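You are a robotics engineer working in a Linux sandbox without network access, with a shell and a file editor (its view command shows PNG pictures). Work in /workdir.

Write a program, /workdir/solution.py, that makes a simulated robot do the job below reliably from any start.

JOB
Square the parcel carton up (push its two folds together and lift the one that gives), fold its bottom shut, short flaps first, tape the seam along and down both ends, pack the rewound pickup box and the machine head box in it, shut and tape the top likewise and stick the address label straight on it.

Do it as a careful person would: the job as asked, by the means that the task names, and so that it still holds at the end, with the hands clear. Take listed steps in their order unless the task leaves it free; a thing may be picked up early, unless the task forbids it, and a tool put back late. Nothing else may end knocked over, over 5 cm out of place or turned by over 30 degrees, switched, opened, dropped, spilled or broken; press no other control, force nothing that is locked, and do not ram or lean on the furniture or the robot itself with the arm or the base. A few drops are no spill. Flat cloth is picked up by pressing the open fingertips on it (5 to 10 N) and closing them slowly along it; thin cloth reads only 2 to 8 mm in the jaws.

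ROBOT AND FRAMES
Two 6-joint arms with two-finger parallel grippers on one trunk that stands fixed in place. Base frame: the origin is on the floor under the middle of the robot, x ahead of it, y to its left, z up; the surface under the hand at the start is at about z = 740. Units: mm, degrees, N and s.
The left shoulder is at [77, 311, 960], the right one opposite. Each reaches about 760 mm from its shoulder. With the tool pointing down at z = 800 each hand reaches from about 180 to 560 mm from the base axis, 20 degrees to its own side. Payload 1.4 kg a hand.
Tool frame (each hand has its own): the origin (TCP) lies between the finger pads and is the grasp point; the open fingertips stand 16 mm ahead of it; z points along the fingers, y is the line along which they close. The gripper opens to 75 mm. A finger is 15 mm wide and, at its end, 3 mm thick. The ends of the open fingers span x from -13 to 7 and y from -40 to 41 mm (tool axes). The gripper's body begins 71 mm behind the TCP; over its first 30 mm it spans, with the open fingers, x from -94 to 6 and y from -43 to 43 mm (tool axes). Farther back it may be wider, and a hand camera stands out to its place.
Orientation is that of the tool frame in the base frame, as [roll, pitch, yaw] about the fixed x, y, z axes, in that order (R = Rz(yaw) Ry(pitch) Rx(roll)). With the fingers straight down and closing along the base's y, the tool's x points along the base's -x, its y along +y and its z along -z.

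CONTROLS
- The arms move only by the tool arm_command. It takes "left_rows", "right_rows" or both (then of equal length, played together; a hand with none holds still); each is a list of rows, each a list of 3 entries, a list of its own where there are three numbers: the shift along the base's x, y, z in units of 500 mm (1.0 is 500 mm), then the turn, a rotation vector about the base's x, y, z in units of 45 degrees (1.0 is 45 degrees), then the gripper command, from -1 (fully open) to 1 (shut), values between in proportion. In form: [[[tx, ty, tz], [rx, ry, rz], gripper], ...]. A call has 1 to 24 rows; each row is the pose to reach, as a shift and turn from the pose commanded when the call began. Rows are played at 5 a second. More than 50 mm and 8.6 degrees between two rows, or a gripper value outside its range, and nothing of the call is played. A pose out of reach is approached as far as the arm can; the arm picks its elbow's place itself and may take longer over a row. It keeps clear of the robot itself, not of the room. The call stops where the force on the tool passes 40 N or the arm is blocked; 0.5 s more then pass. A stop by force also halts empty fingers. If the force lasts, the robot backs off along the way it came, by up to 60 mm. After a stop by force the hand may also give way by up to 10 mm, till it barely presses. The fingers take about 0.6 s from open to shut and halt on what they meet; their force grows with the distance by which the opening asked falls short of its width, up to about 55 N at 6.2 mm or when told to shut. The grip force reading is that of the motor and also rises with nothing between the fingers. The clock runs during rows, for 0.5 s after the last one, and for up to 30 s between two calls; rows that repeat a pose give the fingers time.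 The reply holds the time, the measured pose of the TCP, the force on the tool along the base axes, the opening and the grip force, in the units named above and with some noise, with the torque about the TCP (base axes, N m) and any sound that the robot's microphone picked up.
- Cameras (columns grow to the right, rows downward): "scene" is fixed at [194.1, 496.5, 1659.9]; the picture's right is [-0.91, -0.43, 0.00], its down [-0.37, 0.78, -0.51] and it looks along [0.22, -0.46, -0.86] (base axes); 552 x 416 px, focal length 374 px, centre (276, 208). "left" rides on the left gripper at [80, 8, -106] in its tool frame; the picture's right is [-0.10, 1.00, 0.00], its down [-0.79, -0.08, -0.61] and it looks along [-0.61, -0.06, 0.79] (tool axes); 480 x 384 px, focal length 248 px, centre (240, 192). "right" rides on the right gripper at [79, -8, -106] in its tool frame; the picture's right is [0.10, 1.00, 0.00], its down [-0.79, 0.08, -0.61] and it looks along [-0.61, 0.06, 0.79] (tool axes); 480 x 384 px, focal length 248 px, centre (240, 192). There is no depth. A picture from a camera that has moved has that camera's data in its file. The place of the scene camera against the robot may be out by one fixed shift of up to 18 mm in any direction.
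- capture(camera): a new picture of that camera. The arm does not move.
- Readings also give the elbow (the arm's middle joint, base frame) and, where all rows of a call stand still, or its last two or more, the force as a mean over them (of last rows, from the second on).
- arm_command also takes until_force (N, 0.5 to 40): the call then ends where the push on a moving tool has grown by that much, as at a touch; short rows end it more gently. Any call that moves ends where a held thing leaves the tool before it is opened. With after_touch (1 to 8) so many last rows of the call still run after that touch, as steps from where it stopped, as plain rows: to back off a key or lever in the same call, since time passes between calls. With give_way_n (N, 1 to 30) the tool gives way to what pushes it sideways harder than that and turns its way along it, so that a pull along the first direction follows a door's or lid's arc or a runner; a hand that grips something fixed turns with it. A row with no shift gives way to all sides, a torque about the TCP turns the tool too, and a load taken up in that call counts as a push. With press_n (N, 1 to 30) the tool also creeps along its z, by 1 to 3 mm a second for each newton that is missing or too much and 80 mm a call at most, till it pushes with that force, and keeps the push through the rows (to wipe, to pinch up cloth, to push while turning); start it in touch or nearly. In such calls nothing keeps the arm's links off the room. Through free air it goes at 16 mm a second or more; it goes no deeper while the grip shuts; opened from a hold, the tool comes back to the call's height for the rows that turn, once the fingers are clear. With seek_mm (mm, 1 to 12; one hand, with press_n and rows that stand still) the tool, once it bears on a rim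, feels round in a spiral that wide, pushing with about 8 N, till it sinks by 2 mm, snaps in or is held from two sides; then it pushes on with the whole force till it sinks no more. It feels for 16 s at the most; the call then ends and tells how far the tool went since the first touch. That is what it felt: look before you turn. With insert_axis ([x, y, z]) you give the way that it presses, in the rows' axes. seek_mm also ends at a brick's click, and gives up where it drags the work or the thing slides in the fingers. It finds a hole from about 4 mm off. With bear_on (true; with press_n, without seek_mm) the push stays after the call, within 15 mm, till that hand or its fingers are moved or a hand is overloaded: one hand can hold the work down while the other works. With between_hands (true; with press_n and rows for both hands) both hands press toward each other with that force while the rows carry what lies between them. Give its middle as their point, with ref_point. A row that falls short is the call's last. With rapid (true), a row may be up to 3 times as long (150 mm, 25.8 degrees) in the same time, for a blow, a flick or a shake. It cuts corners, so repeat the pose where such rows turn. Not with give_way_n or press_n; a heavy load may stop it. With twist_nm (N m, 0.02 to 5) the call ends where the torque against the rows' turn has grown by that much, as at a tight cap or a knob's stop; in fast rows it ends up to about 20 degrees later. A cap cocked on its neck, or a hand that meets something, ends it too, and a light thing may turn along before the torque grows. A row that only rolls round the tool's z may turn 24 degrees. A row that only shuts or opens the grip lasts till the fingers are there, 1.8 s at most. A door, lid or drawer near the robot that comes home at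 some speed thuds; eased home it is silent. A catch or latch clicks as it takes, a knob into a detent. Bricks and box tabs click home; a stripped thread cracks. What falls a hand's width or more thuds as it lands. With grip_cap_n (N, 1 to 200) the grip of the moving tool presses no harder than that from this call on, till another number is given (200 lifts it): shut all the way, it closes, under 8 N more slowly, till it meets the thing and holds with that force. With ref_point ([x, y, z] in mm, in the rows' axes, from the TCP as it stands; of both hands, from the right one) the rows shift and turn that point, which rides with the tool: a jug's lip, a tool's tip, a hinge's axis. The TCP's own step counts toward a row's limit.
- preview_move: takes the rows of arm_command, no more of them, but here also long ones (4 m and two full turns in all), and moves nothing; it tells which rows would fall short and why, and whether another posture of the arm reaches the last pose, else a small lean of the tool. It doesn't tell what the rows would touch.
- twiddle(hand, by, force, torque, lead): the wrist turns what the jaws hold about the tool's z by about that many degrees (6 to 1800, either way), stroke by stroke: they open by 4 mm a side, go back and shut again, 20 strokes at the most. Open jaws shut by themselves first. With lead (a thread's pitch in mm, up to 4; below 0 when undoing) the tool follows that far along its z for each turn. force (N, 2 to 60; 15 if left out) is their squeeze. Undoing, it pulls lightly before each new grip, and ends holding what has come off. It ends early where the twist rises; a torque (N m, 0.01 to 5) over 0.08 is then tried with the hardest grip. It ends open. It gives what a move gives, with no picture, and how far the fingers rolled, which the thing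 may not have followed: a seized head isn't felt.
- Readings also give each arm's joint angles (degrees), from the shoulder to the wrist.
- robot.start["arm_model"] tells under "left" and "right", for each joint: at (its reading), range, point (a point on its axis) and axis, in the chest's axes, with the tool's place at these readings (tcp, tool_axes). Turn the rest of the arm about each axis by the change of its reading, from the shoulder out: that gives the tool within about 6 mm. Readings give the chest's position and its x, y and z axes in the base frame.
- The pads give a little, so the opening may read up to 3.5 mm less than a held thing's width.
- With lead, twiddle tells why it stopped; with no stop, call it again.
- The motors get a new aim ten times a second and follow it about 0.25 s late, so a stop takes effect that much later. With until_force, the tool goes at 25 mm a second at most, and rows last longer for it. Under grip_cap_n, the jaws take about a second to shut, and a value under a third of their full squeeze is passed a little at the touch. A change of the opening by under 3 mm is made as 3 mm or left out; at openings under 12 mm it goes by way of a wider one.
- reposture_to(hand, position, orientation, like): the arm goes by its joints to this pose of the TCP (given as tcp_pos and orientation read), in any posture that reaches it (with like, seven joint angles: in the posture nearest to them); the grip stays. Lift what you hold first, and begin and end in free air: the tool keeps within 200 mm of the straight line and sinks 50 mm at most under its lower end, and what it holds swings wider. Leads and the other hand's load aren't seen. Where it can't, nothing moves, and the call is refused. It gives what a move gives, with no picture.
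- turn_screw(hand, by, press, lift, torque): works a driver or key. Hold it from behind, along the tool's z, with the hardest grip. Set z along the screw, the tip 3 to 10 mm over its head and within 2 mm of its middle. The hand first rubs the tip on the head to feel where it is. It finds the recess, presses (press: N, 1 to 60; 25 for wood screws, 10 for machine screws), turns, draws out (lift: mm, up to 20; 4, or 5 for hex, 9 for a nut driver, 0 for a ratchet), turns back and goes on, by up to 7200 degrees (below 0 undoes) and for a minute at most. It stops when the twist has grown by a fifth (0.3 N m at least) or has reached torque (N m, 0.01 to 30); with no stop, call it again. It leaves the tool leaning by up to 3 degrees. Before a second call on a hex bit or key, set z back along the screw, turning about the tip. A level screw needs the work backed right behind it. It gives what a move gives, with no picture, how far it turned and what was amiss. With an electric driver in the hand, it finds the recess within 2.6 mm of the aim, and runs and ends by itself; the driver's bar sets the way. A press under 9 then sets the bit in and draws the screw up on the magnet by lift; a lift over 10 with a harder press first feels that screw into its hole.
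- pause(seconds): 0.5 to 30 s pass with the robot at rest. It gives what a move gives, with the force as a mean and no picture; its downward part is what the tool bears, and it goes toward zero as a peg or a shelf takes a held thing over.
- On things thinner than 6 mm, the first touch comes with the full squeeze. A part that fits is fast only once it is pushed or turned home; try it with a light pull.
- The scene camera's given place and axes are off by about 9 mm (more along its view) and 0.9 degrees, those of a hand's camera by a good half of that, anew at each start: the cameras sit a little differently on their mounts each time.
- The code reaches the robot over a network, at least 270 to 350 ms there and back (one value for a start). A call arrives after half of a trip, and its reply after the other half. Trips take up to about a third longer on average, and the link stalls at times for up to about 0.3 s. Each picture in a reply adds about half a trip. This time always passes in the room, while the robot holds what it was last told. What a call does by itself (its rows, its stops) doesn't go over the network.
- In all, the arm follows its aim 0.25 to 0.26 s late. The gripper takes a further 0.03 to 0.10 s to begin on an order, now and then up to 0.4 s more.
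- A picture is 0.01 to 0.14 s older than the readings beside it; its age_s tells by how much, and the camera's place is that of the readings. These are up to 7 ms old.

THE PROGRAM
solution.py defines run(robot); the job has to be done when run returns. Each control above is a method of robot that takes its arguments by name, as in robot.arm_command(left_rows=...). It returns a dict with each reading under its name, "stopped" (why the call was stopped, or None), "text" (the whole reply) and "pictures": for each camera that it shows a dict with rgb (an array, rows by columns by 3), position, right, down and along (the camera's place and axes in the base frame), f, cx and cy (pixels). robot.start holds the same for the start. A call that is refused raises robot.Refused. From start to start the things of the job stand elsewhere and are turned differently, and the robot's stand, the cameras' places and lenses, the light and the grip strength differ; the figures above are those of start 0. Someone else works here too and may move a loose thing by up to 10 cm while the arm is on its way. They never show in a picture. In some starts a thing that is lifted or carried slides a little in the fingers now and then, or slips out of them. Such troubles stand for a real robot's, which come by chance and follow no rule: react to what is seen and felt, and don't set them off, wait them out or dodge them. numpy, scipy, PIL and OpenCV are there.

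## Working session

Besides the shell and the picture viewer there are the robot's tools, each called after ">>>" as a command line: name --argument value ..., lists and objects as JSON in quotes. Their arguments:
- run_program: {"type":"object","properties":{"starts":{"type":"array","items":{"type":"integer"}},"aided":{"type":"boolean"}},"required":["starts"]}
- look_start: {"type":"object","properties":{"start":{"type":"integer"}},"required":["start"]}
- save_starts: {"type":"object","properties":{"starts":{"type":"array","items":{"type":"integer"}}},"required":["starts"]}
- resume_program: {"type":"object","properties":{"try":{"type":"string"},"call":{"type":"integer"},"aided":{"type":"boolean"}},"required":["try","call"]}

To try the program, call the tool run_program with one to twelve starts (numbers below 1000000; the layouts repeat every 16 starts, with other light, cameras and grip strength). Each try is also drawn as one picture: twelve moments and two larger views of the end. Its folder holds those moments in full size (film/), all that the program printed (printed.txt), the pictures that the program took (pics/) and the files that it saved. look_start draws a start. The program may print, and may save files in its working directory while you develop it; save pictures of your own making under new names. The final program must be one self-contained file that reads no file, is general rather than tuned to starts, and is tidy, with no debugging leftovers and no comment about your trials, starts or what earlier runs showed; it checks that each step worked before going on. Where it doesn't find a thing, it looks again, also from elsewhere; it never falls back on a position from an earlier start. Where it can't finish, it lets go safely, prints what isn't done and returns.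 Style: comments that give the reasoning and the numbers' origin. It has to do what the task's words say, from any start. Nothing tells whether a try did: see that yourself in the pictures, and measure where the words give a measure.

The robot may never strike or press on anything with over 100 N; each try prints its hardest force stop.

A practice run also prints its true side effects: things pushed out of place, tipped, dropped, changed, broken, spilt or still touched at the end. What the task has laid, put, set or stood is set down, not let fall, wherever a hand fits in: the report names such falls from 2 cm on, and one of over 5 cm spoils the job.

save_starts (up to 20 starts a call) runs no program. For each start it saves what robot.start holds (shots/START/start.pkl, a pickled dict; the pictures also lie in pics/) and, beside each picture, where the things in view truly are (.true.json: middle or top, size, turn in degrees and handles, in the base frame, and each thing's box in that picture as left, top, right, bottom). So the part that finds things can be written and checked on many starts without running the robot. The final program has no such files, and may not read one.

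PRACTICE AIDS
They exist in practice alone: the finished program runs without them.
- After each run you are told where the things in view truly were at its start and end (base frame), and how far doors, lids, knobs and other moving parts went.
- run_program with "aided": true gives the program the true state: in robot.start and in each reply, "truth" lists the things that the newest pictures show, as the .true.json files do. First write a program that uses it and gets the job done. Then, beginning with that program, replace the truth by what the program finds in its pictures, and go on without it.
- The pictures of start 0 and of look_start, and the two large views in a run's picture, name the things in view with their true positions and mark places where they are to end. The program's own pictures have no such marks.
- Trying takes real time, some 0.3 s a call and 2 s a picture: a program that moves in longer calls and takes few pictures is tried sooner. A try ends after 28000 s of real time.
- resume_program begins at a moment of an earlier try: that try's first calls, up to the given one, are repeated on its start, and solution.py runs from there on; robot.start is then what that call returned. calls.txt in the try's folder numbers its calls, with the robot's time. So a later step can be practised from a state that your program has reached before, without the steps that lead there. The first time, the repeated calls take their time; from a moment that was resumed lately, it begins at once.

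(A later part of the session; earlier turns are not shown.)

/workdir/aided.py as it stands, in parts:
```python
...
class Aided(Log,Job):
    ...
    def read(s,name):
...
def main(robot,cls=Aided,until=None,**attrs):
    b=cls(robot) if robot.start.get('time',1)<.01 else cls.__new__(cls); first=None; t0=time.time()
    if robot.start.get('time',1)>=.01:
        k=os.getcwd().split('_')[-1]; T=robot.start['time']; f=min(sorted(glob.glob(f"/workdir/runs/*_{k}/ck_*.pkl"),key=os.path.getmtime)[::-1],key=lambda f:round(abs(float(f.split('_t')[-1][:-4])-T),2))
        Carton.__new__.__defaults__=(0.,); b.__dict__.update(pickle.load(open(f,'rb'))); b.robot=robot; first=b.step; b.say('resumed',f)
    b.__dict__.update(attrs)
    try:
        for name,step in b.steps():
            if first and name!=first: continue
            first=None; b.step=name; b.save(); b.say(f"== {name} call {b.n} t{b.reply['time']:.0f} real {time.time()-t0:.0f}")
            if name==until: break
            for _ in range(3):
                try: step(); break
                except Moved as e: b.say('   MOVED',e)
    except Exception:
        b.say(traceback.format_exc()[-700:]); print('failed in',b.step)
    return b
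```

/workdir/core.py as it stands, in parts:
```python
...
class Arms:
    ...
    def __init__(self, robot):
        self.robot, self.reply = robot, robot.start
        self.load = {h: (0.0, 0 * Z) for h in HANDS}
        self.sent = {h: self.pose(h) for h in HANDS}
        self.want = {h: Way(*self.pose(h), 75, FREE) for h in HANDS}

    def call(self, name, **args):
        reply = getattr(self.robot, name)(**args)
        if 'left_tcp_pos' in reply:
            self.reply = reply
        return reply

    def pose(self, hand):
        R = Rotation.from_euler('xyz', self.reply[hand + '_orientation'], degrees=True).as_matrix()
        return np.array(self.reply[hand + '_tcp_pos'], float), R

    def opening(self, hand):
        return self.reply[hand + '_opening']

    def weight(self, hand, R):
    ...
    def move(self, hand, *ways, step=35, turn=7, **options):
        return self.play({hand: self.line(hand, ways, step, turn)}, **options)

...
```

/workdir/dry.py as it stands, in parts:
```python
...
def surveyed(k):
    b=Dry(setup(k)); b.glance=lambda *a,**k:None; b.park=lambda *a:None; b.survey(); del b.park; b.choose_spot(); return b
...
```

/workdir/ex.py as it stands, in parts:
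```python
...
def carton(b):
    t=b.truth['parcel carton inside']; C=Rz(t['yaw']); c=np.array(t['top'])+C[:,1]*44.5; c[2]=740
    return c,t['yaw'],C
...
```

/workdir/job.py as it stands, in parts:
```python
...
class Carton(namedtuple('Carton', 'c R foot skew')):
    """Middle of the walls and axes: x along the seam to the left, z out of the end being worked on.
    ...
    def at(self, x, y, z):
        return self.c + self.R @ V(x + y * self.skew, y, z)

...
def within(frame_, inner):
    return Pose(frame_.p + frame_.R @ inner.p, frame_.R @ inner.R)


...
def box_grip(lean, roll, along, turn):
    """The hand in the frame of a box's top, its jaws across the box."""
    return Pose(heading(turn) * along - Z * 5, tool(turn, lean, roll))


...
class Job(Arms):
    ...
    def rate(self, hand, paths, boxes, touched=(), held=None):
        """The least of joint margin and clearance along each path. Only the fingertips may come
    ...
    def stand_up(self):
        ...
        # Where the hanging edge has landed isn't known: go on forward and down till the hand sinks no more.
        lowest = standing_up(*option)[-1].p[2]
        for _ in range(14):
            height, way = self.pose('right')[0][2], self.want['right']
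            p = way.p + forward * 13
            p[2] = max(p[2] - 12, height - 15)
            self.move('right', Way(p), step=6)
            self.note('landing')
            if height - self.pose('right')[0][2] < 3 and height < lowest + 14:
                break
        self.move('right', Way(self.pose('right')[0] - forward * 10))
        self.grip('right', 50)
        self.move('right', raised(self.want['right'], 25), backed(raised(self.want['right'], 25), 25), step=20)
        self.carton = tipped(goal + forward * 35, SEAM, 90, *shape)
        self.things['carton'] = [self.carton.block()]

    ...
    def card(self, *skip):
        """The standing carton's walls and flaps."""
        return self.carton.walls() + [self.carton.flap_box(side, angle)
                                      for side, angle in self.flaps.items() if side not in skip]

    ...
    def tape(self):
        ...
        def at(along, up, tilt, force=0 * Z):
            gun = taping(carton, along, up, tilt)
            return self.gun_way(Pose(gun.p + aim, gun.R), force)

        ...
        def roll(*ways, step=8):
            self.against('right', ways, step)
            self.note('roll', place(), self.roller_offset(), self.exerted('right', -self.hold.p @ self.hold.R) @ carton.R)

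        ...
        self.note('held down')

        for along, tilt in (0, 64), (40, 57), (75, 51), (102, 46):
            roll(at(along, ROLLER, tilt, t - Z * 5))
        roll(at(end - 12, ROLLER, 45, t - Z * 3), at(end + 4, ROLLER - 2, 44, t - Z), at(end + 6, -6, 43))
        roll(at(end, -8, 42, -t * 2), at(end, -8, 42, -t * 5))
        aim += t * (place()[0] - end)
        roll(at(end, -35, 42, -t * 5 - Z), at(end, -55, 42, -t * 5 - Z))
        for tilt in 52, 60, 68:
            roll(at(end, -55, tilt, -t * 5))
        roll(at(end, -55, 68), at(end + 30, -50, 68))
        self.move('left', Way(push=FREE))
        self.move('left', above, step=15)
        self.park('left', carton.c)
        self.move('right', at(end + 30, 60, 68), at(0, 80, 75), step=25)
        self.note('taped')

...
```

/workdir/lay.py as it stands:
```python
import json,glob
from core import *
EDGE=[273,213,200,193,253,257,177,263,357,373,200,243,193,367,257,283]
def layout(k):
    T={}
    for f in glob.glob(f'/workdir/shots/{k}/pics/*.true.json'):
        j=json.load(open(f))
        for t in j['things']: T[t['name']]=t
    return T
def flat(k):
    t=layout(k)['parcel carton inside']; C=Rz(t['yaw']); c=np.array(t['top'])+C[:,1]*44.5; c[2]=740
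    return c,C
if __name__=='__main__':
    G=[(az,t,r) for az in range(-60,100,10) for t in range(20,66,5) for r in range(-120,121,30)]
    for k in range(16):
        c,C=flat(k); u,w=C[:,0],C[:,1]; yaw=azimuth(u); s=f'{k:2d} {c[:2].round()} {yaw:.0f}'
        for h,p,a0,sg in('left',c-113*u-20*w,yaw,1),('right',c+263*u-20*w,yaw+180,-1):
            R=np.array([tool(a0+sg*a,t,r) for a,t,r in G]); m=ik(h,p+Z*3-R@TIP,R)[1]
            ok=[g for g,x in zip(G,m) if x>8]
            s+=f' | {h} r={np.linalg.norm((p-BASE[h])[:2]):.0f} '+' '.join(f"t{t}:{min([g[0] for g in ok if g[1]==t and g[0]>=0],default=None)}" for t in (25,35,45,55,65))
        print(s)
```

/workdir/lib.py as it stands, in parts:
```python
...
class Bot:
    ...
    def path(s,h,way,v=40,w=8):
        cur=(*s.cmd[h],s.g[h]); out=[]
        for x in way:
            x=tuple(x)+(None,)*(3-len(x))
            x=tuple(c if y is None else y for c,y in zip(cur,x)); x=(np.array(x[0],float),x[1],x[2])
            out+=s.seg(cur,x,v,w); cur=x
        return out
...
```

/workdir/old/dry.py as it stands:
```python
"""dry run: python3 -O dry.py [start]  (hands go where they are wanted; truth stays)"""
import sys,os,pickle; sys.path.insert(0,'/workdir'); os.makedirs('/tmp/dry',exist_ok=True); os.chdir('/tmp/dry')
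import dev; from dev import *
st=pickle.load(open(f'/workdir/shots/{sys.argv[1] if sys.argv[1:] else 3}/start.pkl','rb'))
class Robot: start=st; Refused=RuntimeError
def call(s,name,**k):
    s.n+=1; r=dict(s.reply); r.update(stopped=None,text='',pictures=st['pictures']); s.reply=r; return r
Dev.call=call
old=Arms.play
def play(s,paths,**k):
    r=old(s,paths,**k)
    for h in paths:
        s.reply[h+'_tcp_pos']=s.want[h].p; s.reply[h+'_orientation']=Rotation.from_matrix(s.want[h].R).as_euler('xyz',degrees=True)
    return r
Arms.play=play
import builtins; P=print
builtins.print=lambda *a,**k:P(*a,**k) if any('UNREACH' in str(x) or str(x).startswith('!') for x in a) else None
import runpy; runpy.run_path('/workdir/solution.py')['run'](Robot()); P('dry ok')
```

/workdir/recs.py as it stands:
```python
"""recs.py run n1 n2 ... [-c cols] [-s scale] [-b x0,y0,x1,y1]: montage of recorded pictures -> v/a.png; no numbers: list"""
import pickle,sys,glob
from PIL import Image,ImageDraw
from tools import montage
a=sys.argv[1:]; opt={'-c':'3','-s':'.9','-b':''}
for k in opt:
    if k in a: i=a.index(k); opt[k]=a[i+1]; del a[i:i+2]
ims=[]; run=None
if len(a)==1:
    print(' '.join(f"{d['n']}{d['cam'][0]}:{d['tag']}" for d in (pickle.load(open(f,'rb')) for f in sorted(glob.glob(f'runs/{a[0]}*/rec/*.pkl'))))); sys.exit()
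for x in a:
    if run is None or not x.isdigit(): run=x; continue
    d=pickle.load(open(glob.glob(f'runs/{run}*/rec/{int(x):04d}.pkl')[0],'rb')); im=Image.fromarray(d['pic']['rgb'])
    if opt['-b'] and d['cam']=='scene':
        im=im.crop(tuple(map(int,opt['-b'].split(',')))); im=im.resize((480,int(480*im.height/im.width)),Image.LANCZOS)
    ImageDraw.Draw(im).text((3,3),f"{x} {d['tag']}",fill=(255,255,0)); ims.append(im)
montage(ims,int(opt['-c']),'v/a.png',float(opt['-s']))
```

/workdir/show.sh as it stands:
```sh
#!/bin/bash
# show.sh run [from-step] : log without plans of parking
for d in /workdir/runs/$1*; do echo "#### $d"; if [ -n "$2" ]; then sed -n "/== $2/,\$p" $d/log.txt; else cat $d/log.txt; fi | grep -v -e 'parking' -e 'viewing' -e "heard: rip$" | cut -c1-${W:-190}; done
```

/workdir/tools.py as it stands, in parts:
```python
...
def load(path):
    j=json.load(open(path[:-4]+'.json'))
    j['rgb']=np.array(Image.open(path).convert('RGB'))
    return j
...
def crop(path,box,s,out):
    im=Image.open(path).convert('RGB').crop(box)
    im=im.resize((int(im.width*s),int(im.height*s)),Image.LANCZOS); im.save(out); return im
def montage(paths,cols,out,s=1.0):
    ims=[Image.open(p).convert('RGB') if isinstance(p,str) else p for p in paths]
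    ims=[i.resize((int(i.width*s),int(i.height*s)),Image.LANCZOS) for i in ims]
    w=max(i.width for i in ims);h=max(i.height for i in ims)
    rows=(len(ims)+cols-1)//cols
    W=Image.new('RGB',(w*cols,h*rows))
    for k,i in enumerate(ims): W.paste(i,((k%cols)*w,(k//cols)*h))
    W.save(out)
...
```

>>> resume_program --try "runs/073_start3" --call 273 --aided true

```text
start 3: the program ran to its end; ended at 617 s after 73 calls; force stops 0; side effects: parcel front top is still touched; picture: runs/074_start3/film.png
truly, at the start (base frame, mm): parcel carton middle [375.0, -42.0, 742.0], turned -99.0 degrees; rewound pickup box middle [441.0, 300.0, 772.0], turned 10.0 degrees; parcel carton inside top [331.0, -35.0, 818.0], turned -99.0 degrees; machine head box middle [458.0, 211.0, 769.0], turned 10.0 degrees; address label middle [602.0, 283.0, 827.0], turned -80.0 degrees; parcel carton front bottom flap middle [288.0, -28.0, 742.0], turned to 0.0 degrees (shut 90.0, open 0.0); parcel carton left bottom flap middle [297.0, 6.0, 748.0], turned to 0.0 degrees (shut 90.0, open 0.0); parcel carton left wall middle [381.0, -7.0, 748.0], turned to 2.0 degrees (shut 90.0, open 0.0); parcel carton back bottom flap middle [264.0, -176.0, 751.0], turned to 0.0 degrees (shut 90.0, open 0.0); parcel carton back wall middle [352.0, -190.0, 751.0], turned to 178.0 degrees (shut 90.0, open 0.0); parcel carton front top flap middle [463.0, -56.0, 742.0], turned to 0.0 degrees (shut 90.0, open 0.0); parcel carton left top flap middle [465.0, -20.0, 748.0], turned to 0.0 degrees (shut 90.0, open 0.0); parcel carton back top flap middle [439.0, -204.0, 751.0], turned to 0.0 degrees (shut 90.0, open 0.0); olive work board middle [536.0, 271.0, 746.0],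 turned -80.0 degrees; label feeder middle [628.0, 288.0, 789.0], turned -80.0 degrees; red tape gun middle [434.0, -450.0, 769.0], turned -22.0 degrees
truly, at the end (base frame, mm): parcel carton middle [425.0, -110.0, 785.0], turned -59.0 degrees; rewound pickup box middle [441.0, 300.0, 772.0], turned 10.0 degrees; parcel carton inside top [349.0, -156.0, 785.0], turned -59.0 degrees; machine head box middle [458.0, 211.0, 769.0], turned 10.0 degrees; address label middle [602.0, 283.0, 827.0], turned -80.0 degrees; parcel carton front top flap middle [450.0, -95.0, 867.0], turned to 25.4 degrees (shut 90.0, open 0.0); parcel carton left top flap middle [347.0, -27.0, 897.0], turned to -1.3 degrees (shut 90.0, open 0.0); parcel carton right top flap middle [463.0, -219.0, 897.0], turned to 0.0 degrees (shut 90.0, open 0.0); parcel carton back top flap middle [351.0, -157.0, 938.0], turned to 0.9 degrees (shut 90.0, open 0.0); parcel carton front bottom flap middle [375.0, -140.0, 760.0], turned to 89.3 degrees (shut 90.0, open 0.0); parcel carton left wall middle [311.0, -49.0, 823.0], turned to 89.4 degrees (shut 90.0, open 0.0); parcel carton right wall middle [427.0, -241.0, 823.0], turned to 89.4 degrees (shut 90.0, open 0.0); parcel carton back wall middle [312.0, -180.0, 862.0], turned to 90.6 degrees (shut 90.0, open 0.0); parcel carton left bottom flap middle [311.0, -94.0, 782.0], turned to 89.7 degrees (shut 90.0, open 0.0); parcel carton right bottom flap middle [387.0, -220.0, 783.0], turned to 89.7 degrees (shut 90.0, open 0.0); parcel carton back bottom flap middle [319.0, -176.0, 799.0], turned to 89.5 degrees (shut 90.0, open 0.0)
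truly, parts that move: parcel carton front bottom flap turns from 90 (shut) to 0 (open) degrees: 0 at the start, 0 to 89.5 on the way, 89.3 at the end; parcel carton left bottom flap turns from 90 (shut) to 0 (open) degrees: 0 at the start, 0 to 90 on the way, 89.7 at the end; parcel carton left wall turns from 90 (shut) to 0 (open) degrees: 2 at the start, 2 to 89.5 on the way, 89.4 at the end; parcel carton back bottom flap turns from 90 (shut) to 0 (open) degrees: 0 at the start, 0 to 90.3 on the way, 89.5 at the end; parcel carton back wall turns from 90 (shut) to 0 (open) degrees: 178 at the start, 90.6 to 178 on the way, 90.6 at the end; parcel carton front top flap turns from 90 (shut) to 0 (open) degrees: 0 at the start, -20 to 52.8 on the way, 25.4 at the end; parcel carton left top flap turns from 90 (shut) to 0 (open) degrees: 0 at the start, -7.5 to 0.4 on the way, -1.3 at the end; parcel carton back top flap turns from 90 (shut) to 0 (open) degrees: 0 at the start, 0 to 1.1 on the way, 0.9 at the end
failed in stand2
```

```bash
cd /workdir; ./show.sh 074; python3 recs.py 074
```

```text
#### /workdir/runs/074_start3
resumed /workdir/runs/073_start3/ck_swing_273_t474.50.pkl
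== swing call 273 t474 real 0
   plan right swinging (0, 30, 0) 48
== find3b call 289 t517 real 49
   found [486 -65 866] az 104 off [6 16 0] shear 89.4 bB=90 fB=89 lB=90 lW=89 rB=90 in[486 -64 911] y-76 t90
== roll call 294 t522 real 58
   plan left rolling (-20, -90) 74
   plan right rolling (-30, 90) 33
#303 t537 squeezed l:e[-0 -3 6]F[2 -8 -1]o75 r:e[-3 5 2]F[-1 6 0]o75 | bB=90 fB=89 lB=90 lW=90 rB=90 in[485 -62 911] y-76 t90
#305 t541 lifted l:e[0 -3 5]F[1 -7 1]o75 r:e[-1 6 8]F[-2 6 0]o75 | bB=90 fB=89 lB=90 lW=90 rB=90 in[509 -60 915] y-78 t155
#307 t546 carried l:e[1 -4 5]F[1 -6 2]o75 r:e[-1 7 4]F[-2 5 2]o75 | bB=90 fB=89 lB=90 lW=89 rB=90 in[386 -157 911] y-81 t155
#309 t551 laid l:e[-1 -9 19]F[3 -9 -3]o75 r:e[-1 1 8]F[-1 9 -2]o75 | bB=90 fB=89 lB=90 lW=89 rB=90 in[474 -143 819] y-81 t180
== find4 call 310 t554 real 110
   found [430 -151 818] az 99 off [0 -3 0] shear 89.4 bB=90 fB=89 lB=90 lW=89 rB=90 in[474 -143 819] y-81 t180
== stand2 call 319 t572 real 135
   plan right stand (0, -15, -1, 32, 0) 28
#328 t587 pinched l:e[1 -3 -1]F[0 0 1]o75 r:e[5 -0 11]F[-2 0 -2]o3 | bB=90 fB=89 fT=-20 lB=90 lW=89 rB=90 in[474 -143 819] y-81 t174
#330 t592 hanging r:e[15 6 19]F[-0 -0 -4]o3 | bB=90 fB=89 lB=90 lW=89 rB=90 in[383 -166 785] y-54 t117
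#332 t596 landing r:e[4 2 7]F[1 -1 -2]o3 | bB=90 fB=89 fT=12 lB=90 lW=89 rB=90 in[354 -177 751] y-53 t90
#333 t598 landing r:e[-2 -2 15]F[4 -1 -6]o3 | bB=90 fB=89 fT=11 lB=90 lW=89 rB=90 in[357 -177 751] y-51 t89
#334 t599 landing r:e[-8 -5 15]F[5 -1 -7]o3 | bB=90 fB=89 fT=11 lB=90 lW=89 rB=90 in[357 -177 753] y-51 t87
#335 t600 landing r:e[-10 -9 14]F[5 -0 -7]o3 | bB=90 fB=89 fT=14 lB=90 lW=89 rB=90 in[359 -176 758] y-51 t83
#336 t602 landing r:e[-13 -11 14]F[5 0 -7]o3 | bB=90 fB=89 fT=17 lB=90 lW=89 rB=90 in[361 -175 763] y-51 t79
#337 t604 landing r:e[-11 -10 11]F[5 0 -6]o3 | bB=90 fB=89 fT=24 lB=90 lW=89 rB=90 in[364 -172 773] y-51 t71
#338 t605 landing r:e[-11 -9 9]F[4 1 -4]o3 | bB=90 fB=89 fT=33 lB=90 lW=89 rB=90 in[368 -169 783] y-51 t62
#339 t606 landing r:e[-13 -10 9]F[4 1 -4]o3 | bB=90 fB=89 fT=39 lB=90 lW=89 rB=90 in[373 -165 790] y-50 t56
#340 t608 landing r:e[-14 -11 8]F[4 1 -4]o3 | bB=90 fB=89 fT=45 lB=90 lT=-5 lW=89 rB=90 in[378 -161 796] y-50 t49
#341 t609 landing r:e[-17 -13 8]F[5 1 -4]o3 | bB=90 fB=89 fT=50 lB=90 lT=-7 lW=89 rB=90 in[384 -157 801] y-50 t43
#342 t611 landing r:e[-21 -15 9]F[6 1 -5]o3 | bB=90 fB=89 fT=53 lB=90 lT=-8 lW=89 rB=90 in[388 -153 805] y-50 t39
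#343 t612 landing r:e[-27 -21 13]F[7 2 -6]o3 | bB=90 fB=89 fT=53 lB=90 lT=-7 lW=89 rB=90 in[389 -152 806] y-50 t37
  #345 !  right hand out of reach, approached as far as the arm can: row 1 (row 1: the arm can't take that pose from this posture; short by 0.0 mm and 3.0 degrees)
Traceback (most recent call last):
  File "/workdir/aided.py", line 132, in main
    try: step(); break
         ~~~~^^
  File "/workdir/job.py", line 410, in stand_up
    self.grip('right', 50)
    ~~~~~~~~~^^^^^^^^^^^^^
  File "/workdir/core.py", line 402, in grip
    return self.play({hand: [way] * 3}, **options)
           ~~~~~~~~~^^^^^^^^^^^^^^^^^^^^^^^^^^^^^^
  File "/workdir/job.py", line 198, in play
    raise Trouble(stopped)
job.Trouble: out of reach

277l:left end 280r:right end 294s:find 299s:confirm carton 300l:confirm carton 301r:confirm carton 303s:squeezed 305s:lifted 307s:carried 309s:laid 315s:find 319r:find 323s:confirm carton 324l:confirm carton 325r:confirm carton 328s:pinched 330s:hanging
```

```bash
cd /workdir; python3 - <<'E'
import pickle,numpy as np
from PIL import Image
from tools import montage
ims=[]
for n in (277,280,305,307,309,330):
    d=pickle.load(open(f'runs/074_start3/rec/{n:04d}.pkl','rb')); a=d['pic']['rgb'].astype(float)
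    im=Image.fromarray((255*(a/255)**.65).astype('uint8'))
    if d['cam']=='scene': im=im.crop((200,60,480,284)).resize((480,384),Image.LANCZOS)
    ims.append(im)
montage(ims,3,'v/a.png',1)
E
```

```text
(no output)
```

View /workdir/v/a.png

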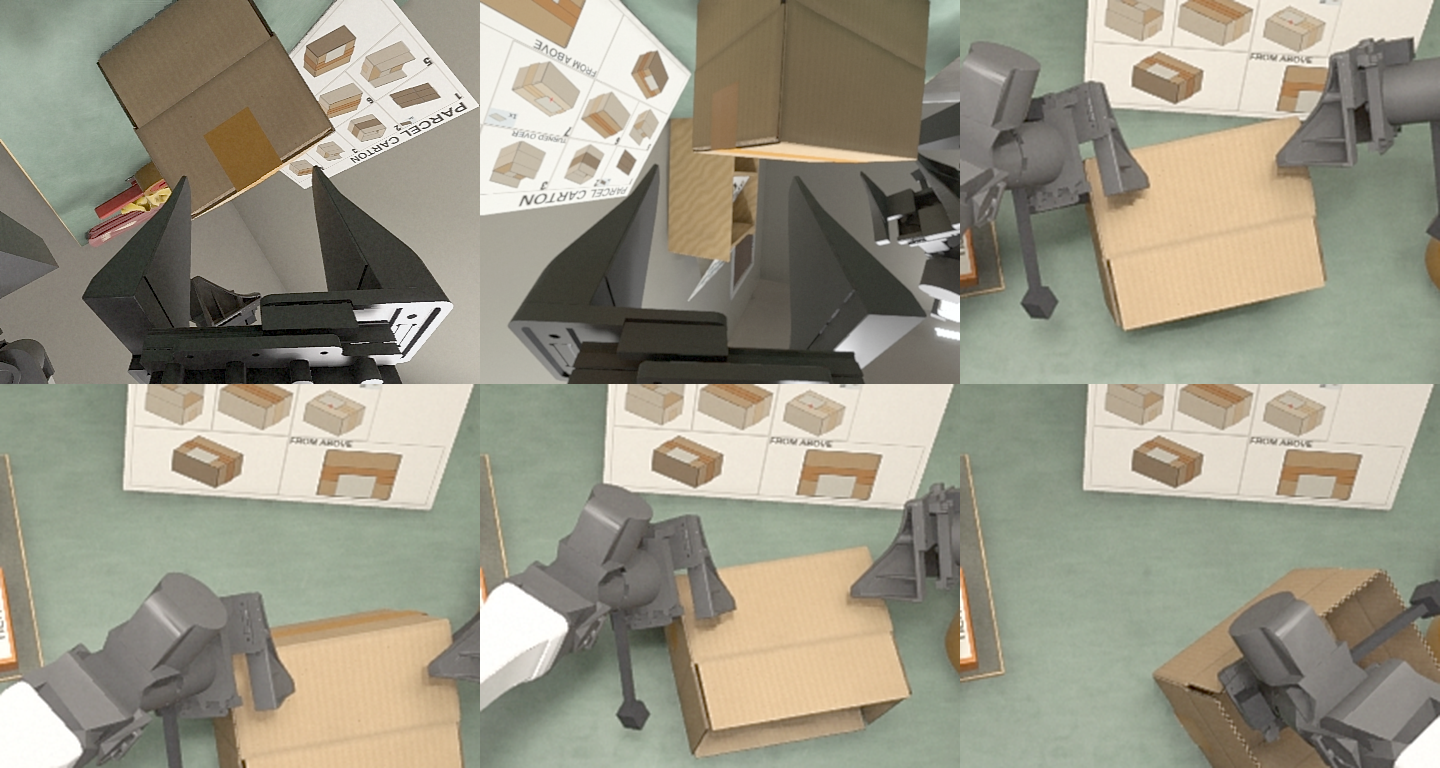

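```bash
cd /workdir; python3 - <<'E'
s=open('job.py').read()
s=s.replace("height < lowest + 14:","height < lowest + 28:")
s=s.replace('''        for tilt in 52, 60, 68:
            roll(at(end, -55, tilt, -t * 5))
        roll(at(end, -55, 68), at(end + 30, -50, 68))''','''        for tilt in 52, 60, 68:
            roll(at(end, -55, tilt, -t * 5))
            if self.heard('snap'):
                break
        roll(at(end, -55, tilt), at(end + 40, -50, tilt))''')
s=s.replace("self.move('right', at(end + 30, 60, 68), at(0, 80, 75), step=25)","self.move('right', at(end + 40, 60, tilt), at(0, 80, 75), step=25)")
open('job.py','w').write(s)
s=open('core.py').read()
s=s.replace('''            self.reply = reply
        return reply
''','''            self.reply = reply
        self.sounds += re.findall(r'\\w+', ' '.join(re.findall(r'heard:(.*)', reply['text'])))
        return reply

    def heard(self, sound):
        """How often this sound has come since it was last asked for."""
        count = self.sounds.count(sound)
        self.sounds = [other for other in self.sounds if other != sound]
        return count
''')
s=s.replace("self.robot, self.reply = robot, robot.start\n","self.robot, self.reply, self.sounds = robot, robot.start, []\n")
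open('core.py','w').write(s)
s=open('aided.py').read()
s=s.replace("b.robot=robot; first","b.robot=robot; b.__dict__.setdefault('sounds',[]); first")
open('aided.py','w').write(s)
E
cat > solution.py <<'E'
import sys; sys.path.insert(0,'/workdir')
from aided import *
def run(robot): main(robot)
E
```

```text
(no output)
```

>>> resume_program --try "runs/074_start3" --call 319 --aided true

```text
start 3: the program ran to its end; ended at 1166 s after 336 calls; force stops 0; side effects: none; picture: runs/075_start3/film.png
truly, at the start (base frame, mm): parcel carton middle [375.0, -42.0, 742.0], turned -99.0 degrees; rewound pickup box middle [441.0, 300.0, 772.0], turned 10.0 degrees; parcel carton inside top [331.0, -35.0, 818.0], turned -99.0 degrees; machine head box middle [458.0, 211.0, 769.0], turned 10.0 degrees; address label middle [602.0, 283.0, 827.0], turned -80.0 degrees; parcel carton front bottom flap middle [288.0, -28.0, 742.0], turned to 0.0 degrees (shut 90.0, open 0.0); parcel carton left bottom flap middle [297.0, 6.0, 748.0], turned to 0.0 degrees (shut 90.0, open 0.0); parcel carton left wall middle [381.0, -7.0, 748.0], turned to 2.0 degrees (shut 90.0, open 0.0); parcel carton back bottom flap middle [264.0, -176.0, 751.0], turned to 0.0 degrees (shut 90.0, open 0.0); parcel carton back wall middle [352.0, -190.0, 751.0], turned to 178.0 degrees (shut 90.0, open 0.0); parcel carton front top flap middle [463.0, -56.0, 742.0], turned to 0.0 degrees (shut 90.0, open 0.0); parcel carton left top flap middle [465.0, -20.0, 748.0], turned to 0.0 degrees (shut 90.0, open 0.0); parcel carton back top flap middle [439.0, -204.0, 751.0], turned to 0.0 degrees (shut 90.0, open 0.0); olive work board middle [536.0, 271.0, 746.0], turned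 -80.0 degrees; label feeder middle [628.0, 288.0, 789.0], turned -80.0 degrees; red tape gun middle [434.0, -450.0, 769.0], turned -22.0 degrees
truly, at the end (base frame, mm): parcel carton middle [410.0, -131.0, 792.0], turned -51.0 degrees; address label middle [382.0, -153.0, 845.0], turned -142.0 degrees; parcel carton front top flap middle [381.0, -155.0, 843.0], turned to 90.0 degrees (shut 90.0, open 0.0); parcel carton left top flap middle [305.0, -122.0, 839.0], turned to 89.7 degrees (shut 90.0, open 0.0); parcel carton back top flap middle [321.0, -204.0, 843.0], turned to 89.8 degrees (shut 90.0, open 0.0); parcel carton right top flap middle [397.0, -237.0, 839.0], turned to 89.7 degrees (shut 90.0, open 0.0); parcel carton left wall middle [281.0, -92.0, 792.0], turned to 89.4 degrees (shut 90.0, open 0.0); parcel carton right wall middle [421.0, -267.0, 792.0], turned to 89.4 degrees (shut 90.0, open 0.0); parcel carton back wall middle [291.0, -228.0, 792.0], turned to 90.6 degrees (shut 90.0, open 0.0); carton leaflet middle [738.0, -174.0, 873.0], turned -94.0 degrees; red tape gun middle [438.0, -456.0, 769.0], turned -21.0 degrees
truly, parts that move: parcel carton front bottom flap turns from 90 (shut) to 0 (open) degrees: 0 at the start, 0 to 89.4 on the way, 89.4 at the end; parcel carton left bottom flap turns from 90 (shut) to 0 (open) degrees: 0 at the start, 0 to 89.7 on the way, 89.7 at the end; parcel carton left wall turns from 90 (shut) to 0 (open) degrees: 2 at the start, 2 to 89.5 on the way, 89.4 at the end; parcel carton back bottom flap turns from 90 (shut) to 0 (open) degrees: 0 at the start, 0 to 89.9 on the way, 89.9 at the end; parcel carton back wall turns from 90 (shut) to 0 (open) degrees: 178 at the start, 90.6 to 178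 on the way, 90.6 at the end; parcel carton front top flap turns from 90 (shut) to 0 (open) degrees: 0 at the start, -18.8 to 90.3 on the way, 90 at the end; parcel carton left top flap turns from 90 (shut) to 0 (open) degrees: 0 at the start, 0 to 120.5 on the way, 89.7 at the end; parcel carton back top flap turns from 90 (shut) to 0 (open) degrees: 0 at the start, -1.3 to 90.3 on the way, 89.8 at the end
failed in label
```

```bash
cd /workdir; ./show.sh 075; python3 recs.py 075
```

```text
#### /workdir/runs/075_start3
resumed /workdir/runs/074_start3/ck_stand2_319_t572.40.pkl
== stand2 call 319 t572 real 0
   plan right stand (0, -15, -1, 32, 0) 28
#328 t587 pinched l:e[0 -3 -1]F[0 0 1]o75 r:e[5 -2 10]F[-3 1 -2]o3 | bB=90 fB=89 fT=-19 lB=90 lW=89 rB=90 in[474 -143 819] y-81 t174
#330 t592 hanging r:e[13 4 17]F[0 -0 -4]o2 | bB=90 fB=89 lB=90 lW=89 rB=90 in[376 -166 782] y-53 t116
#332 t596 landing r:e[3 1 7]F[1 -1 -2]o2 | bB=90 fB=89 fT=12 lB=90 lW=89 rB=90 in[352 -176 749] y-52 t90
#333 t598 landing r:e[-3 -2 15]F[4 -1 -7]o3 | bB=90 fB=89 fT=11 lB=90 lW=89 rB=90 in[354 -175 750] y-51 t88
== find5 call 336 t602 real 46
   found [346 -182 794] az 128 off [-28 -22 0] shear 89.4 bB=90 fB=89 lB=90 lW=89 rB=90 in[346 -181 749] y-52 t91
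== open call 341 t609 real 55
== pack1 call 341 t609 real 55
   plan left bringing (97, 180, 0, 0, 0) 15
#352 t625 box taken l:e[-2 -0 -6]F[0 0 2]o50 r:e[2 -1 -1]F[-0 0 1]o75 | bB=90 fB=89 lB=90 lW=89 rB=90 in[346 -181 749] y-52 t91
#357 t633 box down l:e[1 -2 7]F[-0 -0 -4]o50 | bB=90 fB=89 lB=90 lW=89 rB=90 in[346 -181 749] y-52 t91
#361 t638 box put l:e[-1 2 -3]F[0 0 2]o75 | bB=90 fB=89 lB=90 lW=89 rB=90 in[346 -181 749] y-52 t91
   plan right taking (180,) 25
   plan right packing (180, 180) 35
   confirm machine head box moved [6 5 0]
#374 t660 box taken l:e[0 -2 -4]F[-0 0 3]o75 r:e[1 -2 -6]F[0 -0 2]o50 | bB=90 fB=89 lB=90 lW=89 rB=90 in[346 -181 749] y-52 t91
#380 t677 box down r:e[0 0 3]F[2 -0 -3]o50 | bB=90 fB=89 lB=90 lW=89 rB=90 in[346 -181 749] y-52 t89
#384 t684 box put r:e[-1 0 -2]F[-0 0 1]o60 | bB=90 fB=89 lB=90 lW=89 rB=90 in[347 -180 749] y-52 t89
== pack2 call 384 t684 real 169
   plan left bringing (119, 0, 0, 0, 0) 20
#396 t705 box taken l:e[-2 -0 -3]F[0 -0 2]o52 r:e[1 -1 -1]F[-0 0 1]o75 | bB=90 fB=89 lB=90 lW=89 rB=90 in[347 -180 749] y-52 t89
#401 t714 box down l:e[2 -2 7]F[-0 0 -4]o52 | bB=90 fB=89 lB=90 lW=89 rB=90 in[347 -180 749] y-52 t89
#405 t719 box put l:e[-2 0 -3]F[0 0 2]o75 | bB=90 fB=89 lB=90 lW=89 rB=90 in[347 -180 749] y-52 t89
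   plan right taking (180,) 16
   plan right packing (180, 180) 35
   confirm rewound pickup box moved [5 6 0]
#418 t740 box taken l:e[-0 1 -2]F[-0 -0 1]o75 r:e[2 -2 -2]F[0 0 0]o52 | bB=90 fB=89 lB=90 lW=89 rB=90 in[347 -180 749] y-52 t89
  #421 !  the right forearm leant on something, up to 6 N
  #422 !  the right forearm leant on something, up to 12 N
  #423 !  the right forearm leant on something, up to 13 N
#424 t757 box down r:e[24 16 21]F[2 -6 -12]o52 | bB=90 fB=89 fT=-4 lB=90 lW=89 rB=90 in[347 -180 752] y-52 t86
  #425 !  the right forearm leant on something, up to 13 N
  #426 !  the right forearm leant on something, up to 11 N
#428 t764 box put r:e[1 -0 -1]F[-0 0 1]o62 | bB=90 fB=89 lB=90 lW=89 rB=90 in[346 -181 749] y-51 t89
== find6 call 428 t764 real 291
   found [347 -182 794] az 129 off [0 0 0] shear 89.4 bB=90 fB=89 lB=90 lW=89 rB=90 in[346 -181 749] y-51 t89
== open2 call 433 t770 real 298
== left2 call 433 t770 real 298
   plan right camming (-14, 0, 0, 0) 31
#440 t784 folding 55 l:e[0 1 -1]F[-0 -0 1]o75 r:e[-2 0 1]F[0 0 -4]o0 | bB=90 fB=89 lB=90 lT=53 lW=89 rB=90 in[346 -181 749] y-51 t89
#442 t786 folding up r:e[0 -1 -3]F[0 -1 2]o0 | bB=90 fB=89 lB=90 lT=25 lW=89 rB=90 in[346 -181 749] y-51 t89
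#444 t792 folding 90 r:e[4 -4 0]F[-1 2 -4]o0 | bB=90 fB=89 lB=90 lT=88 lW=89 rB=90 in[346 -181 749] y-51 t89
#446 t794 folded left r:e[4 -5 -3]F[-1 2 -3]o0 | bB=90 fB=89 lB=90 lT=120 lW=89 rB=90 in[346 -181 749] y-51 t89
== findl2 call 447 t798 real 334
   found [347 -182 794] az 129 off [0 0 0] shear 89.4 bB=90 fB=89 lB=90 lT=64 lW=89 rB=90 in[346 -181 749] y-51 t89
== right2 call 456 t812 real 350
   plan right camming (-14, -15, 0, 10) 18
#463 t826 folding 55 l:e[0 2 -1]F[-0 -0 1]o75 r:e[4 -4 1]F[-1 1 -3]o0 | bB=89 fB=89 lB=90 lT=64 lW=89 rB=90 rT=54 in[346 -181 749] y-51 t89
#465 t828 folding up r:e[-1 0 -3]F[-0 0 1]o0 | bB=89 fB=89 lB=90 lT=64 lW=89 rB=90 rT=26 in[346 -181 749] y-51 t89
#467 t834 folding 90 r:e[-5 4 -1]F[1 -1 -4]o0 | bB=89 fB=89 lB=90 lT=64 lW=89 rB=90 rT=90 in[346 -181 749] y-51 t89
#469 t836 folded right r:e[-6 5 -3]F[1 -2 -4]o0 | bB=89 fB=89 lB=90 lT=65 lW=89 rB=90 rT=118 in[346 -181 749] y-51 t89
== findr2 call 470 t839 real 394
   found [347 -182 794] az 129 off [0 0 0] shear 89.4 bB=89 fB=89 lB=90 lT=64 lW=89 rB=90 rT=63 in[346 -181 749] y-51 t89
== shut2 call 479 t855 real 414
   plan left corner (-75, 1) 14
#491 t872 corner l:e[-4 -0 1]F[4 -4 -5]o3 r:e[0 -0 -1]F[-1 0 1]o75 | bB=89 fB=89 fT=3 lB=90 lT=64 lW=89 rB=90 rT=63 in[349 -178 749] y-52 t89
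   plan right flattening (20, 0) 5
#496 t884 flattened r:e[1 -1 1]F[-1 2 -3]o0 | bB=89 fB=89 fT=3 lB=90 lT=92 lW=89 rB=90 rT=102 in[349 -178 749] y-52 t89
#500 t891 latched l:e[-0 3 1]F[2 -1 -4]o3 r:e[1 1 -2]F[0 -1 1]o0 | bB=89 fB=89 fT=47 lB=90 lT=87 lW=89 rB=90 rT=86 in[349 -178 749] y-52 t90
   plan right folding (0, 40, -30, 0) 32
#505 t908 folded near r:e[-15 -6 -5]F[7 3 -14]o0 | bB=90 bT=90 fB=89 fT=48 lB=90 lT=90 lW=89 rB=90 rT=90 in[349 -179 748] y-51 t90
   plan left folding (30, 40, -90, 0) 28
#515 t937 folded far l:e[8 7 6]F[-1 -4 -8]o0 r:e[-14 -6 -7]F[5 3 -16]o0 | bB=90 bT=90 fB=89 fT=90 lB=90 lT=90 lW=89 rB=90 rT=90 in[351 -179 748] y-52 t90
#519 t946 shut l:e[22 7 13]F[-2 -2 -10]o60 r:e[1 -0 -0]F[-0 -0 1]o0 | bB=90 bT=90 fB=89 fT=90 lB=90 lT=90 lW=89 rB=90 rT=90 in[351 -179 748] y-52 t90
== tape2 call 519 t946 real 613
   confirm gun moved [4 -4 0]
#528 t962 gun taken r:e[2 2 -2]F[-2 -1 1]o22 | bB=90 bT=90 fB=89 fT=90 lB=90 lT=90 lW=89 rB=90 rT=90 in[351 -179 748] y-52 t90
#537 t976 roll [-142 -3 -54] [-145 -2 -51] [0 1 1] | bB=90 bT=90 fB=89 fT=90 lB=90 lT=90 lW=89 rB=90 rT=90 in[351 -179 748] y-52 t90
#540 t979 roll [-116 -1 -55] [-125 1 -52] [4 -0 -1] | bB=90 bT=90 fB=89 fT=90 lB=90 lT=90 lW=89 rB=90 rT=90 RIP in[351 -179 748] y-52 t90
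#543 t982 roll [-124 -4 -14] [-123 -2 -10] [5 2 3] | bB=90 bT=90 fB=89 fT=90 lB=90 lT=90 lW=89 rB=90 rT=90 RIP in[351 -179 748] y-52 t90
#546 t985 roll [-109 -9 8] [-101 -8 10] [1 2 1] | bB=90 bT=90 fB=89 fT=90 lB=90 lT=90 lW=89 rB=90 rT=90 in[351 -179 748] y-52 t90
#549 t988 roll [-95 2 7] [-89 3 10] [-0 -0 -3] | bB=90 bT=90 fB=89 fT=90 lB=90 lT=90 lW=89 rB=90 rT=90 in[351 -179 748] y-52 t90
#552 t990 roll [-99 4 6] [-91 4 10] [-1 -1 -6] | bB=90 bT=90 fB=89 fT=90 lB=90 lT=90 lW=89 rB=90 rT=90 RIP in[351 -179 748] y-52 t90
  #553 !  heard: rip, rip
#555 t995 roll [-35 -2 10] [-26 -4 10] [1 1 -4] | bB=90 bT=90 fB=89 fT=90 lB=90 lT=90 lW=89 rB=90 rT=90 in[351 -179 748] y-52 t90
   plan left pressing (50, 62, -105, 40, -60) 39
#562 t1013 held down l:e[1 1 6]F[-0 -2 -13]o0 | bB=90 bT=90 fB=89 fT=90 lB=90 lT=90 lW=89 rB=90 rT=90 in[351 -179 748] y-52 t90
#565 t1016 roll [7 -3 12] [21 -4 10] [0 -0 -6] | bB=90 bT=90 fB=89 fT=90 lB=90 lT=90 lW=89 rB=90 rT=90 RIP in[351 -179 748] y-52 t90
  #566 !  heard: rip, rip
#568 t1020 roll [44 -6 14] [59 -7 10] [1 1 -4] | bB=90 bT=90 fB=89 fT=90 lB=90 lT=90 lW=89 rB=90 rT=90 in[351 -179 748] y-52 t90
#571 t1023 roll [77 -3 16] [92 -1 10] [0 -1 -7] | bB=90 bT=90 fB=89 fT=90 lB=90 lT=90 lW=89 rB=90 rT=90 RIP in[351 -179 748] y-52 t90
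#574 t1026 roll [128 -2 -10] [148 -1 -22] [1 2 0] | bB=90 bT=90 fB=89 fT=90 lB=90 lT=90 lW=89 rB=90 rT=90 RIP in[351 -179 748] y-52 t90
#577 t1030 roll [132 -2 -3] [149 0 -17] [-0 0 -0] | bB=90 bT=90 fB=89 fT=90 lB=90 lT=90 lW=89 rB=90 rT=90 in[351 -179 748] y-52 t90
#580 t1032 roll [105 4 3] [127 9 -15] [-3 2 -0] | bB=90 bT=90 fB=89 fT=90 lB=90 lT=90 lW=89 rB=90 rT=90 RIP in[351 -179 748] y-52 t90
  #581 !  heard: rip, snap, rip
#583 t1036 roll [125 -1 -54] [128 3 -70] [-4 2 -1] | bB=90 bT=90 fB=89 fT=90 lB=90 lT=90 lW=89 rB=90 rT=90 in[351 -179 748] y-52 t90
  #584 !  heard: snap
#586 t1039 roll [125 -2 -49] [130 -0 -62] [-6 -2 -3] | bB=90 bT=90 fB=89 fT=90 lB=90 lT=90 lW=89 rB=90 rT=90 in[351 -179 748] y-52 t90
#589 t1043 roll [164 -1 -51] [164 0 -63] [1 2 1] | bB=90 bT=90 fB=89 fT=90 lB=90 lT=90 lW=89 rB=90 rT=90 in[351 -179 748] y-52 t90
#596 t1059 taped l:e[1 -3 0]F[-0 0 -0]o75 r:e[2 0 1]F[-2 -0 0]o22 | bB=90 bT=90 fB=89 fT=90 lB=90 lT=90 lW=89 rB=90 rT=90 in[351 -179 748] y-52 t90
== gun2 call 596 t1059 real 912
#603 t1076 gun put r:e[2 3 -3]F[-2 -1 2]o60 | bB=90 bT=90 fB=89 fT=90 lB=90 lT=90 lW=89 rB=90 rT=90 in[351 -179 748] y-52 t90
== gun3 call 603 t1076 real 938
   confirm gun moved [6 -8 0]
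#612 t1092 gun taken r:e[1 2 -4]F[-1 -0 2]o22 | bB=90 bT=90 fB=89 fT=90 lB=90 lT=90 lW=89 rB=90 rT=90 in[351 -179 748] y-52 t90
#618 t1102 gun put r:e[-0 0 -2]F[0 0 1]o60 | bB=90 bT=90 fB=89 fT=90 lB=90 lT=90 lW=89 rB=90 rT=90 in[351 -179 748] y-52 t90
== find7 call 618 t1102 real 976
   found [351 -180 794] az 128 off [0 0 0] shear 89.4 bB=90 bT=90 fB=89 fT=90 lB=90 lT=90 lW=89 rB=90 rT=90 in[351 -179 748] y-52 t90
== label call 627 t1116 real 998
   plan left labelling (0, 58, -90, -1, 180) 20
#639 t1136 at label l:e[-1 -0 2]F[3 -1 -2]o30 r:e[0 -0 -1]F[-0 0 1]o75 | bB=90 bT=90 fB=89 fT=90 lB=90 lT=90 lW=89 rB=90 rT=90 in[351 -179 748] y-52 t90
#643 t1142 peeled l:e[2 -0 -0]F[-5 1 2]o0 | bB=90 bT=90 fB=89 fT=90 lB=90 lT=90 lW=89 rB=90 rT=90 in[351 -179 748] y-52 t90
#645 t1148 over l:e[2 4 -1]F[0 -2 -1]o0 | bB=90 bT=90 fB=89 fT=90 lB=90 lT=90 lW=89 rB=90 rT=90 in[351 -179 748] y-52 t90
#647 t1152 laid l:e[4 -3 16]F[2 -5 -4]o0 | bB=90 bT=90 fB=89 fT=90 lB=90 lT=90 lW=89 rB=90 rT=90 in[351 -179 748] y-52 t90
#651 t1157 released l:e[-2 2 -2]F[0 -1 -1]o14 | bB=90 bT=90 fB=89 fT=90 lB=90 lT=90 lW=89 rB=90 rT=90 in[351 -179 748] y-52 t90
   plan left dabbing (-60, 30, 90) 38
  #654 !  left hand out of reach, approached as far as the arm can: row 2 (row 2: the arm would meet the other arm; short by 7.0 mm and 7.0 degrees)
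Traceback (most recent call last):
  File "/workdir/aided.py", line 132, in main
    try: step(); break
         ~~~~^^
  File "/workdir/job.py", line 908, in stick_label
    self.go(hand, raised(dabbing(*option)[0], 20))
    ~~~~~~~^^^^^^^^^^^^^^^^^^^^^^^^^^^^^^^^^^^^^^^
  File "/workdir/job.py", line 193, in go
    self.play({hand: [Way(p, R, way.opening, FREE) for p, R in zip(*fk(hand, route))]})
    ~~~~~~~~~^^^^^^^^^^^^^^^^^^^^^^^^^^^^^^^^^^^^^^^^^^^^^^^^^^^^^^^^^^^^^^^^^^^^^^^^^^
  File "/workdir/job.py", line 198, in play
    raise Trouble(stopped)
job.Trouble: out of reach

323s:confirm carton 324l:confirm carton 325r:confirm carton 328s:pinched 330s:hanging 341s:find 346s:confirm machine head box 347l:confirm machine head box 348r:confirm machine head box 352s:box taken 357s:box down 361s:box put 368s:confirm machine head box 369l:confirm machine head box 370r:confirm machine head box 374s:box taken 380s:box down 384s:box put 390s:confirm rewound pickup box 391l:confirm rewound pickup box 392r:confirm rewound pickup box 396s:box taken 401s:box down 405s:box put 412s:confirm rewound pickup box 413l:confirm rewound pickup box 414r:confirm rewound pickup box 418s:box taken 424s:box down 428s:box put 433s:find 436s:confirm carton 437l:confirm carton 438r:confirm carton 440s:folding 55 442s:folding up 444s:folding 90 446s:folded left 452s:find 456r:find 459s:confirm carton 460l:confirm carton 461r:confirm carton 463s:folding 55 465s:folding up 467s:folding 90 469s:folded right 475s:find 479r:find 485s:confirm carton 486l:confirm carton 487r:confirm carton 491s:corner 496s:flattened 500s:latched 505s:folded near 515s:folded far 519s:shut 522s:confirm gun 523l:confirm gun 524r:confirm gun 528s:gun taken 529l:align 530s:align 533l:align 534s:align 536l:align 537s:align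 539l:align 540s:align 542l:align 543s:align 545l:align 546s:align 548l:align 549s:align 551l:align 552s:align 554l:align 555s:align 562s:held down 564l:align 565s:align 567l:align 568s:align 570l:align 571s:align 573l:align 574s:align 576l:align 577s:align 579l:align 580s:align 582l:align 583s:align 585l:align 586s:align 588l:align 589s:align 596s:taped 603s:gun put 606s:confirm gun 607l:confirm gun 608r:confirm gun 612s:gun taken 618s:gun put 623s:find 627r:find 635s:confirm label 636l:confirm label 637r:confirm label 639s:at label 643s:peeled 645s:over 647s:laid 651s:released
```

```bash
cd /workdir; python3 recs.py 075 424 433 623 645 647 651 -c 3 -s 1.1 -b 220,100,460,310
```

```text
(no output)
```

View /workdir/v/a.png

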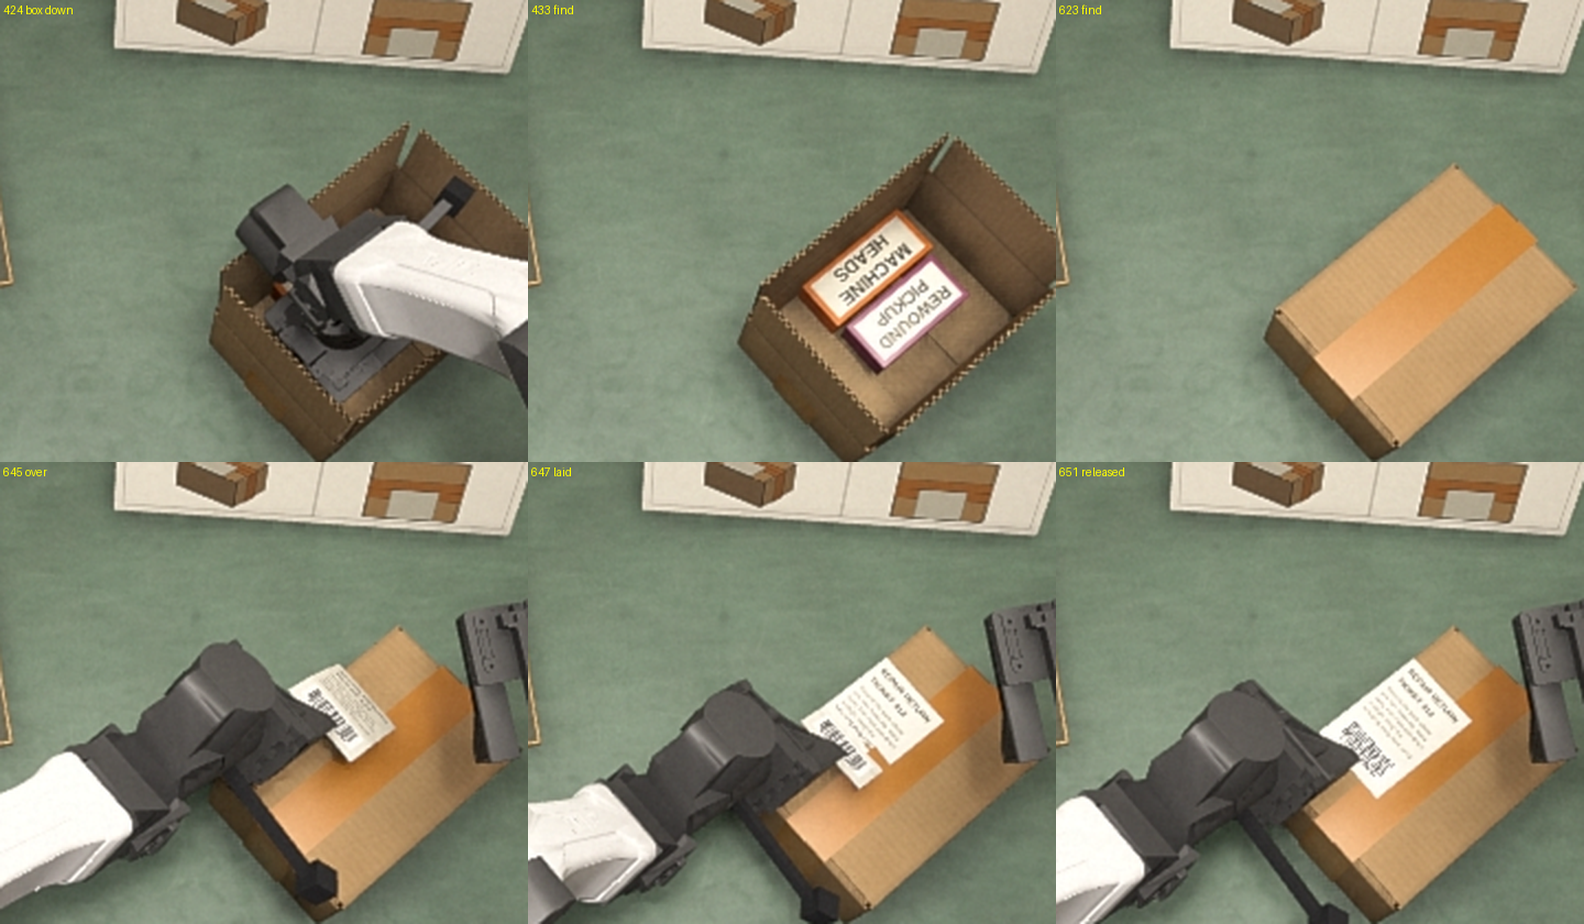

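```bash
cd /workdir; cat > t.py <<'E'
from dry import *
b=surveyed(3); b.flaps=dict.fromkeys(SIDES,0)
size=GOODS['rewound pickup box']
for c in (346,-182),(428,-103),(480,-160),(375,-260):
  b.carton=carton=Carton(V(*c,794),Rz(130),ON_BOTTOM,0)
  print(c)
  for off in -38,-30,20,26:
    out=[]
    for end in 0,180:
      best=(-99,)
      for lean in range(-20,21,4):
        for pitch in (4,10,16,22):
          for al in range(0,45,9):
            box=Pose(carton.at(al*cos(end),off,size[2]+CARD+5-HALF[2]),carton.R@exp(X*lean)@Rz(end))
            w=Way(*within(box,box_grip(pitch,180,0,0)),60)
            sc=b.rate('right',[[w]],BODY,b.card())[0]
            if sc>best[0]: best=(round(sc),lean,pitch,al)
      out.append(best)
    print('  ',off,out)
E
python3 t.py
```

```text
(346, -182)
   -38 [(5, -20, 4, 9), (5, -20, 4, 9)]
   -30 [(13, -20, 4, 0), (13, -20, 4, 0)]
   20 [(7, 4, 4, 9), (4, 4, 4, 9)]
   26 [(2, 4, 4, 0), (2, 4, 4, 0)]
(428, -103)
   -38 [(5, -20, 4, 9), (5, -20, 4, 9)]
   -30 [(13, -20, 4, 0), (13, -20, 4, 0)]
   20 [(5, 4, 4, 0), (4, 0, 4, 0)]
   26 [(2, 4, 4, 0), (2, 4, 4, 0)]
(480, -160)
   -38 [(5, -20, 4, 9), (5, -20, 4, 9)]
   -30 [(13, -20, 4, 0), (13, -20, 4, 0)]
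   20 [(7, 4, 4, 9), (6, 4, 4, 9)]
   26 [(2, 4, 4, 0), (2, 4, 4, 0)]
(375, -260)
   -38 [(5, -20, 4, 9), (5, -20, 4, 0)]
   -30 [(8, -16, 4, 9), (8, -20, 10, 9)]
   20 [(4, 4, 4, 9), (6, 4, 4, 0)]
   26 [(2, 4, 4, 9), (2, 4, 4, 0)]
```

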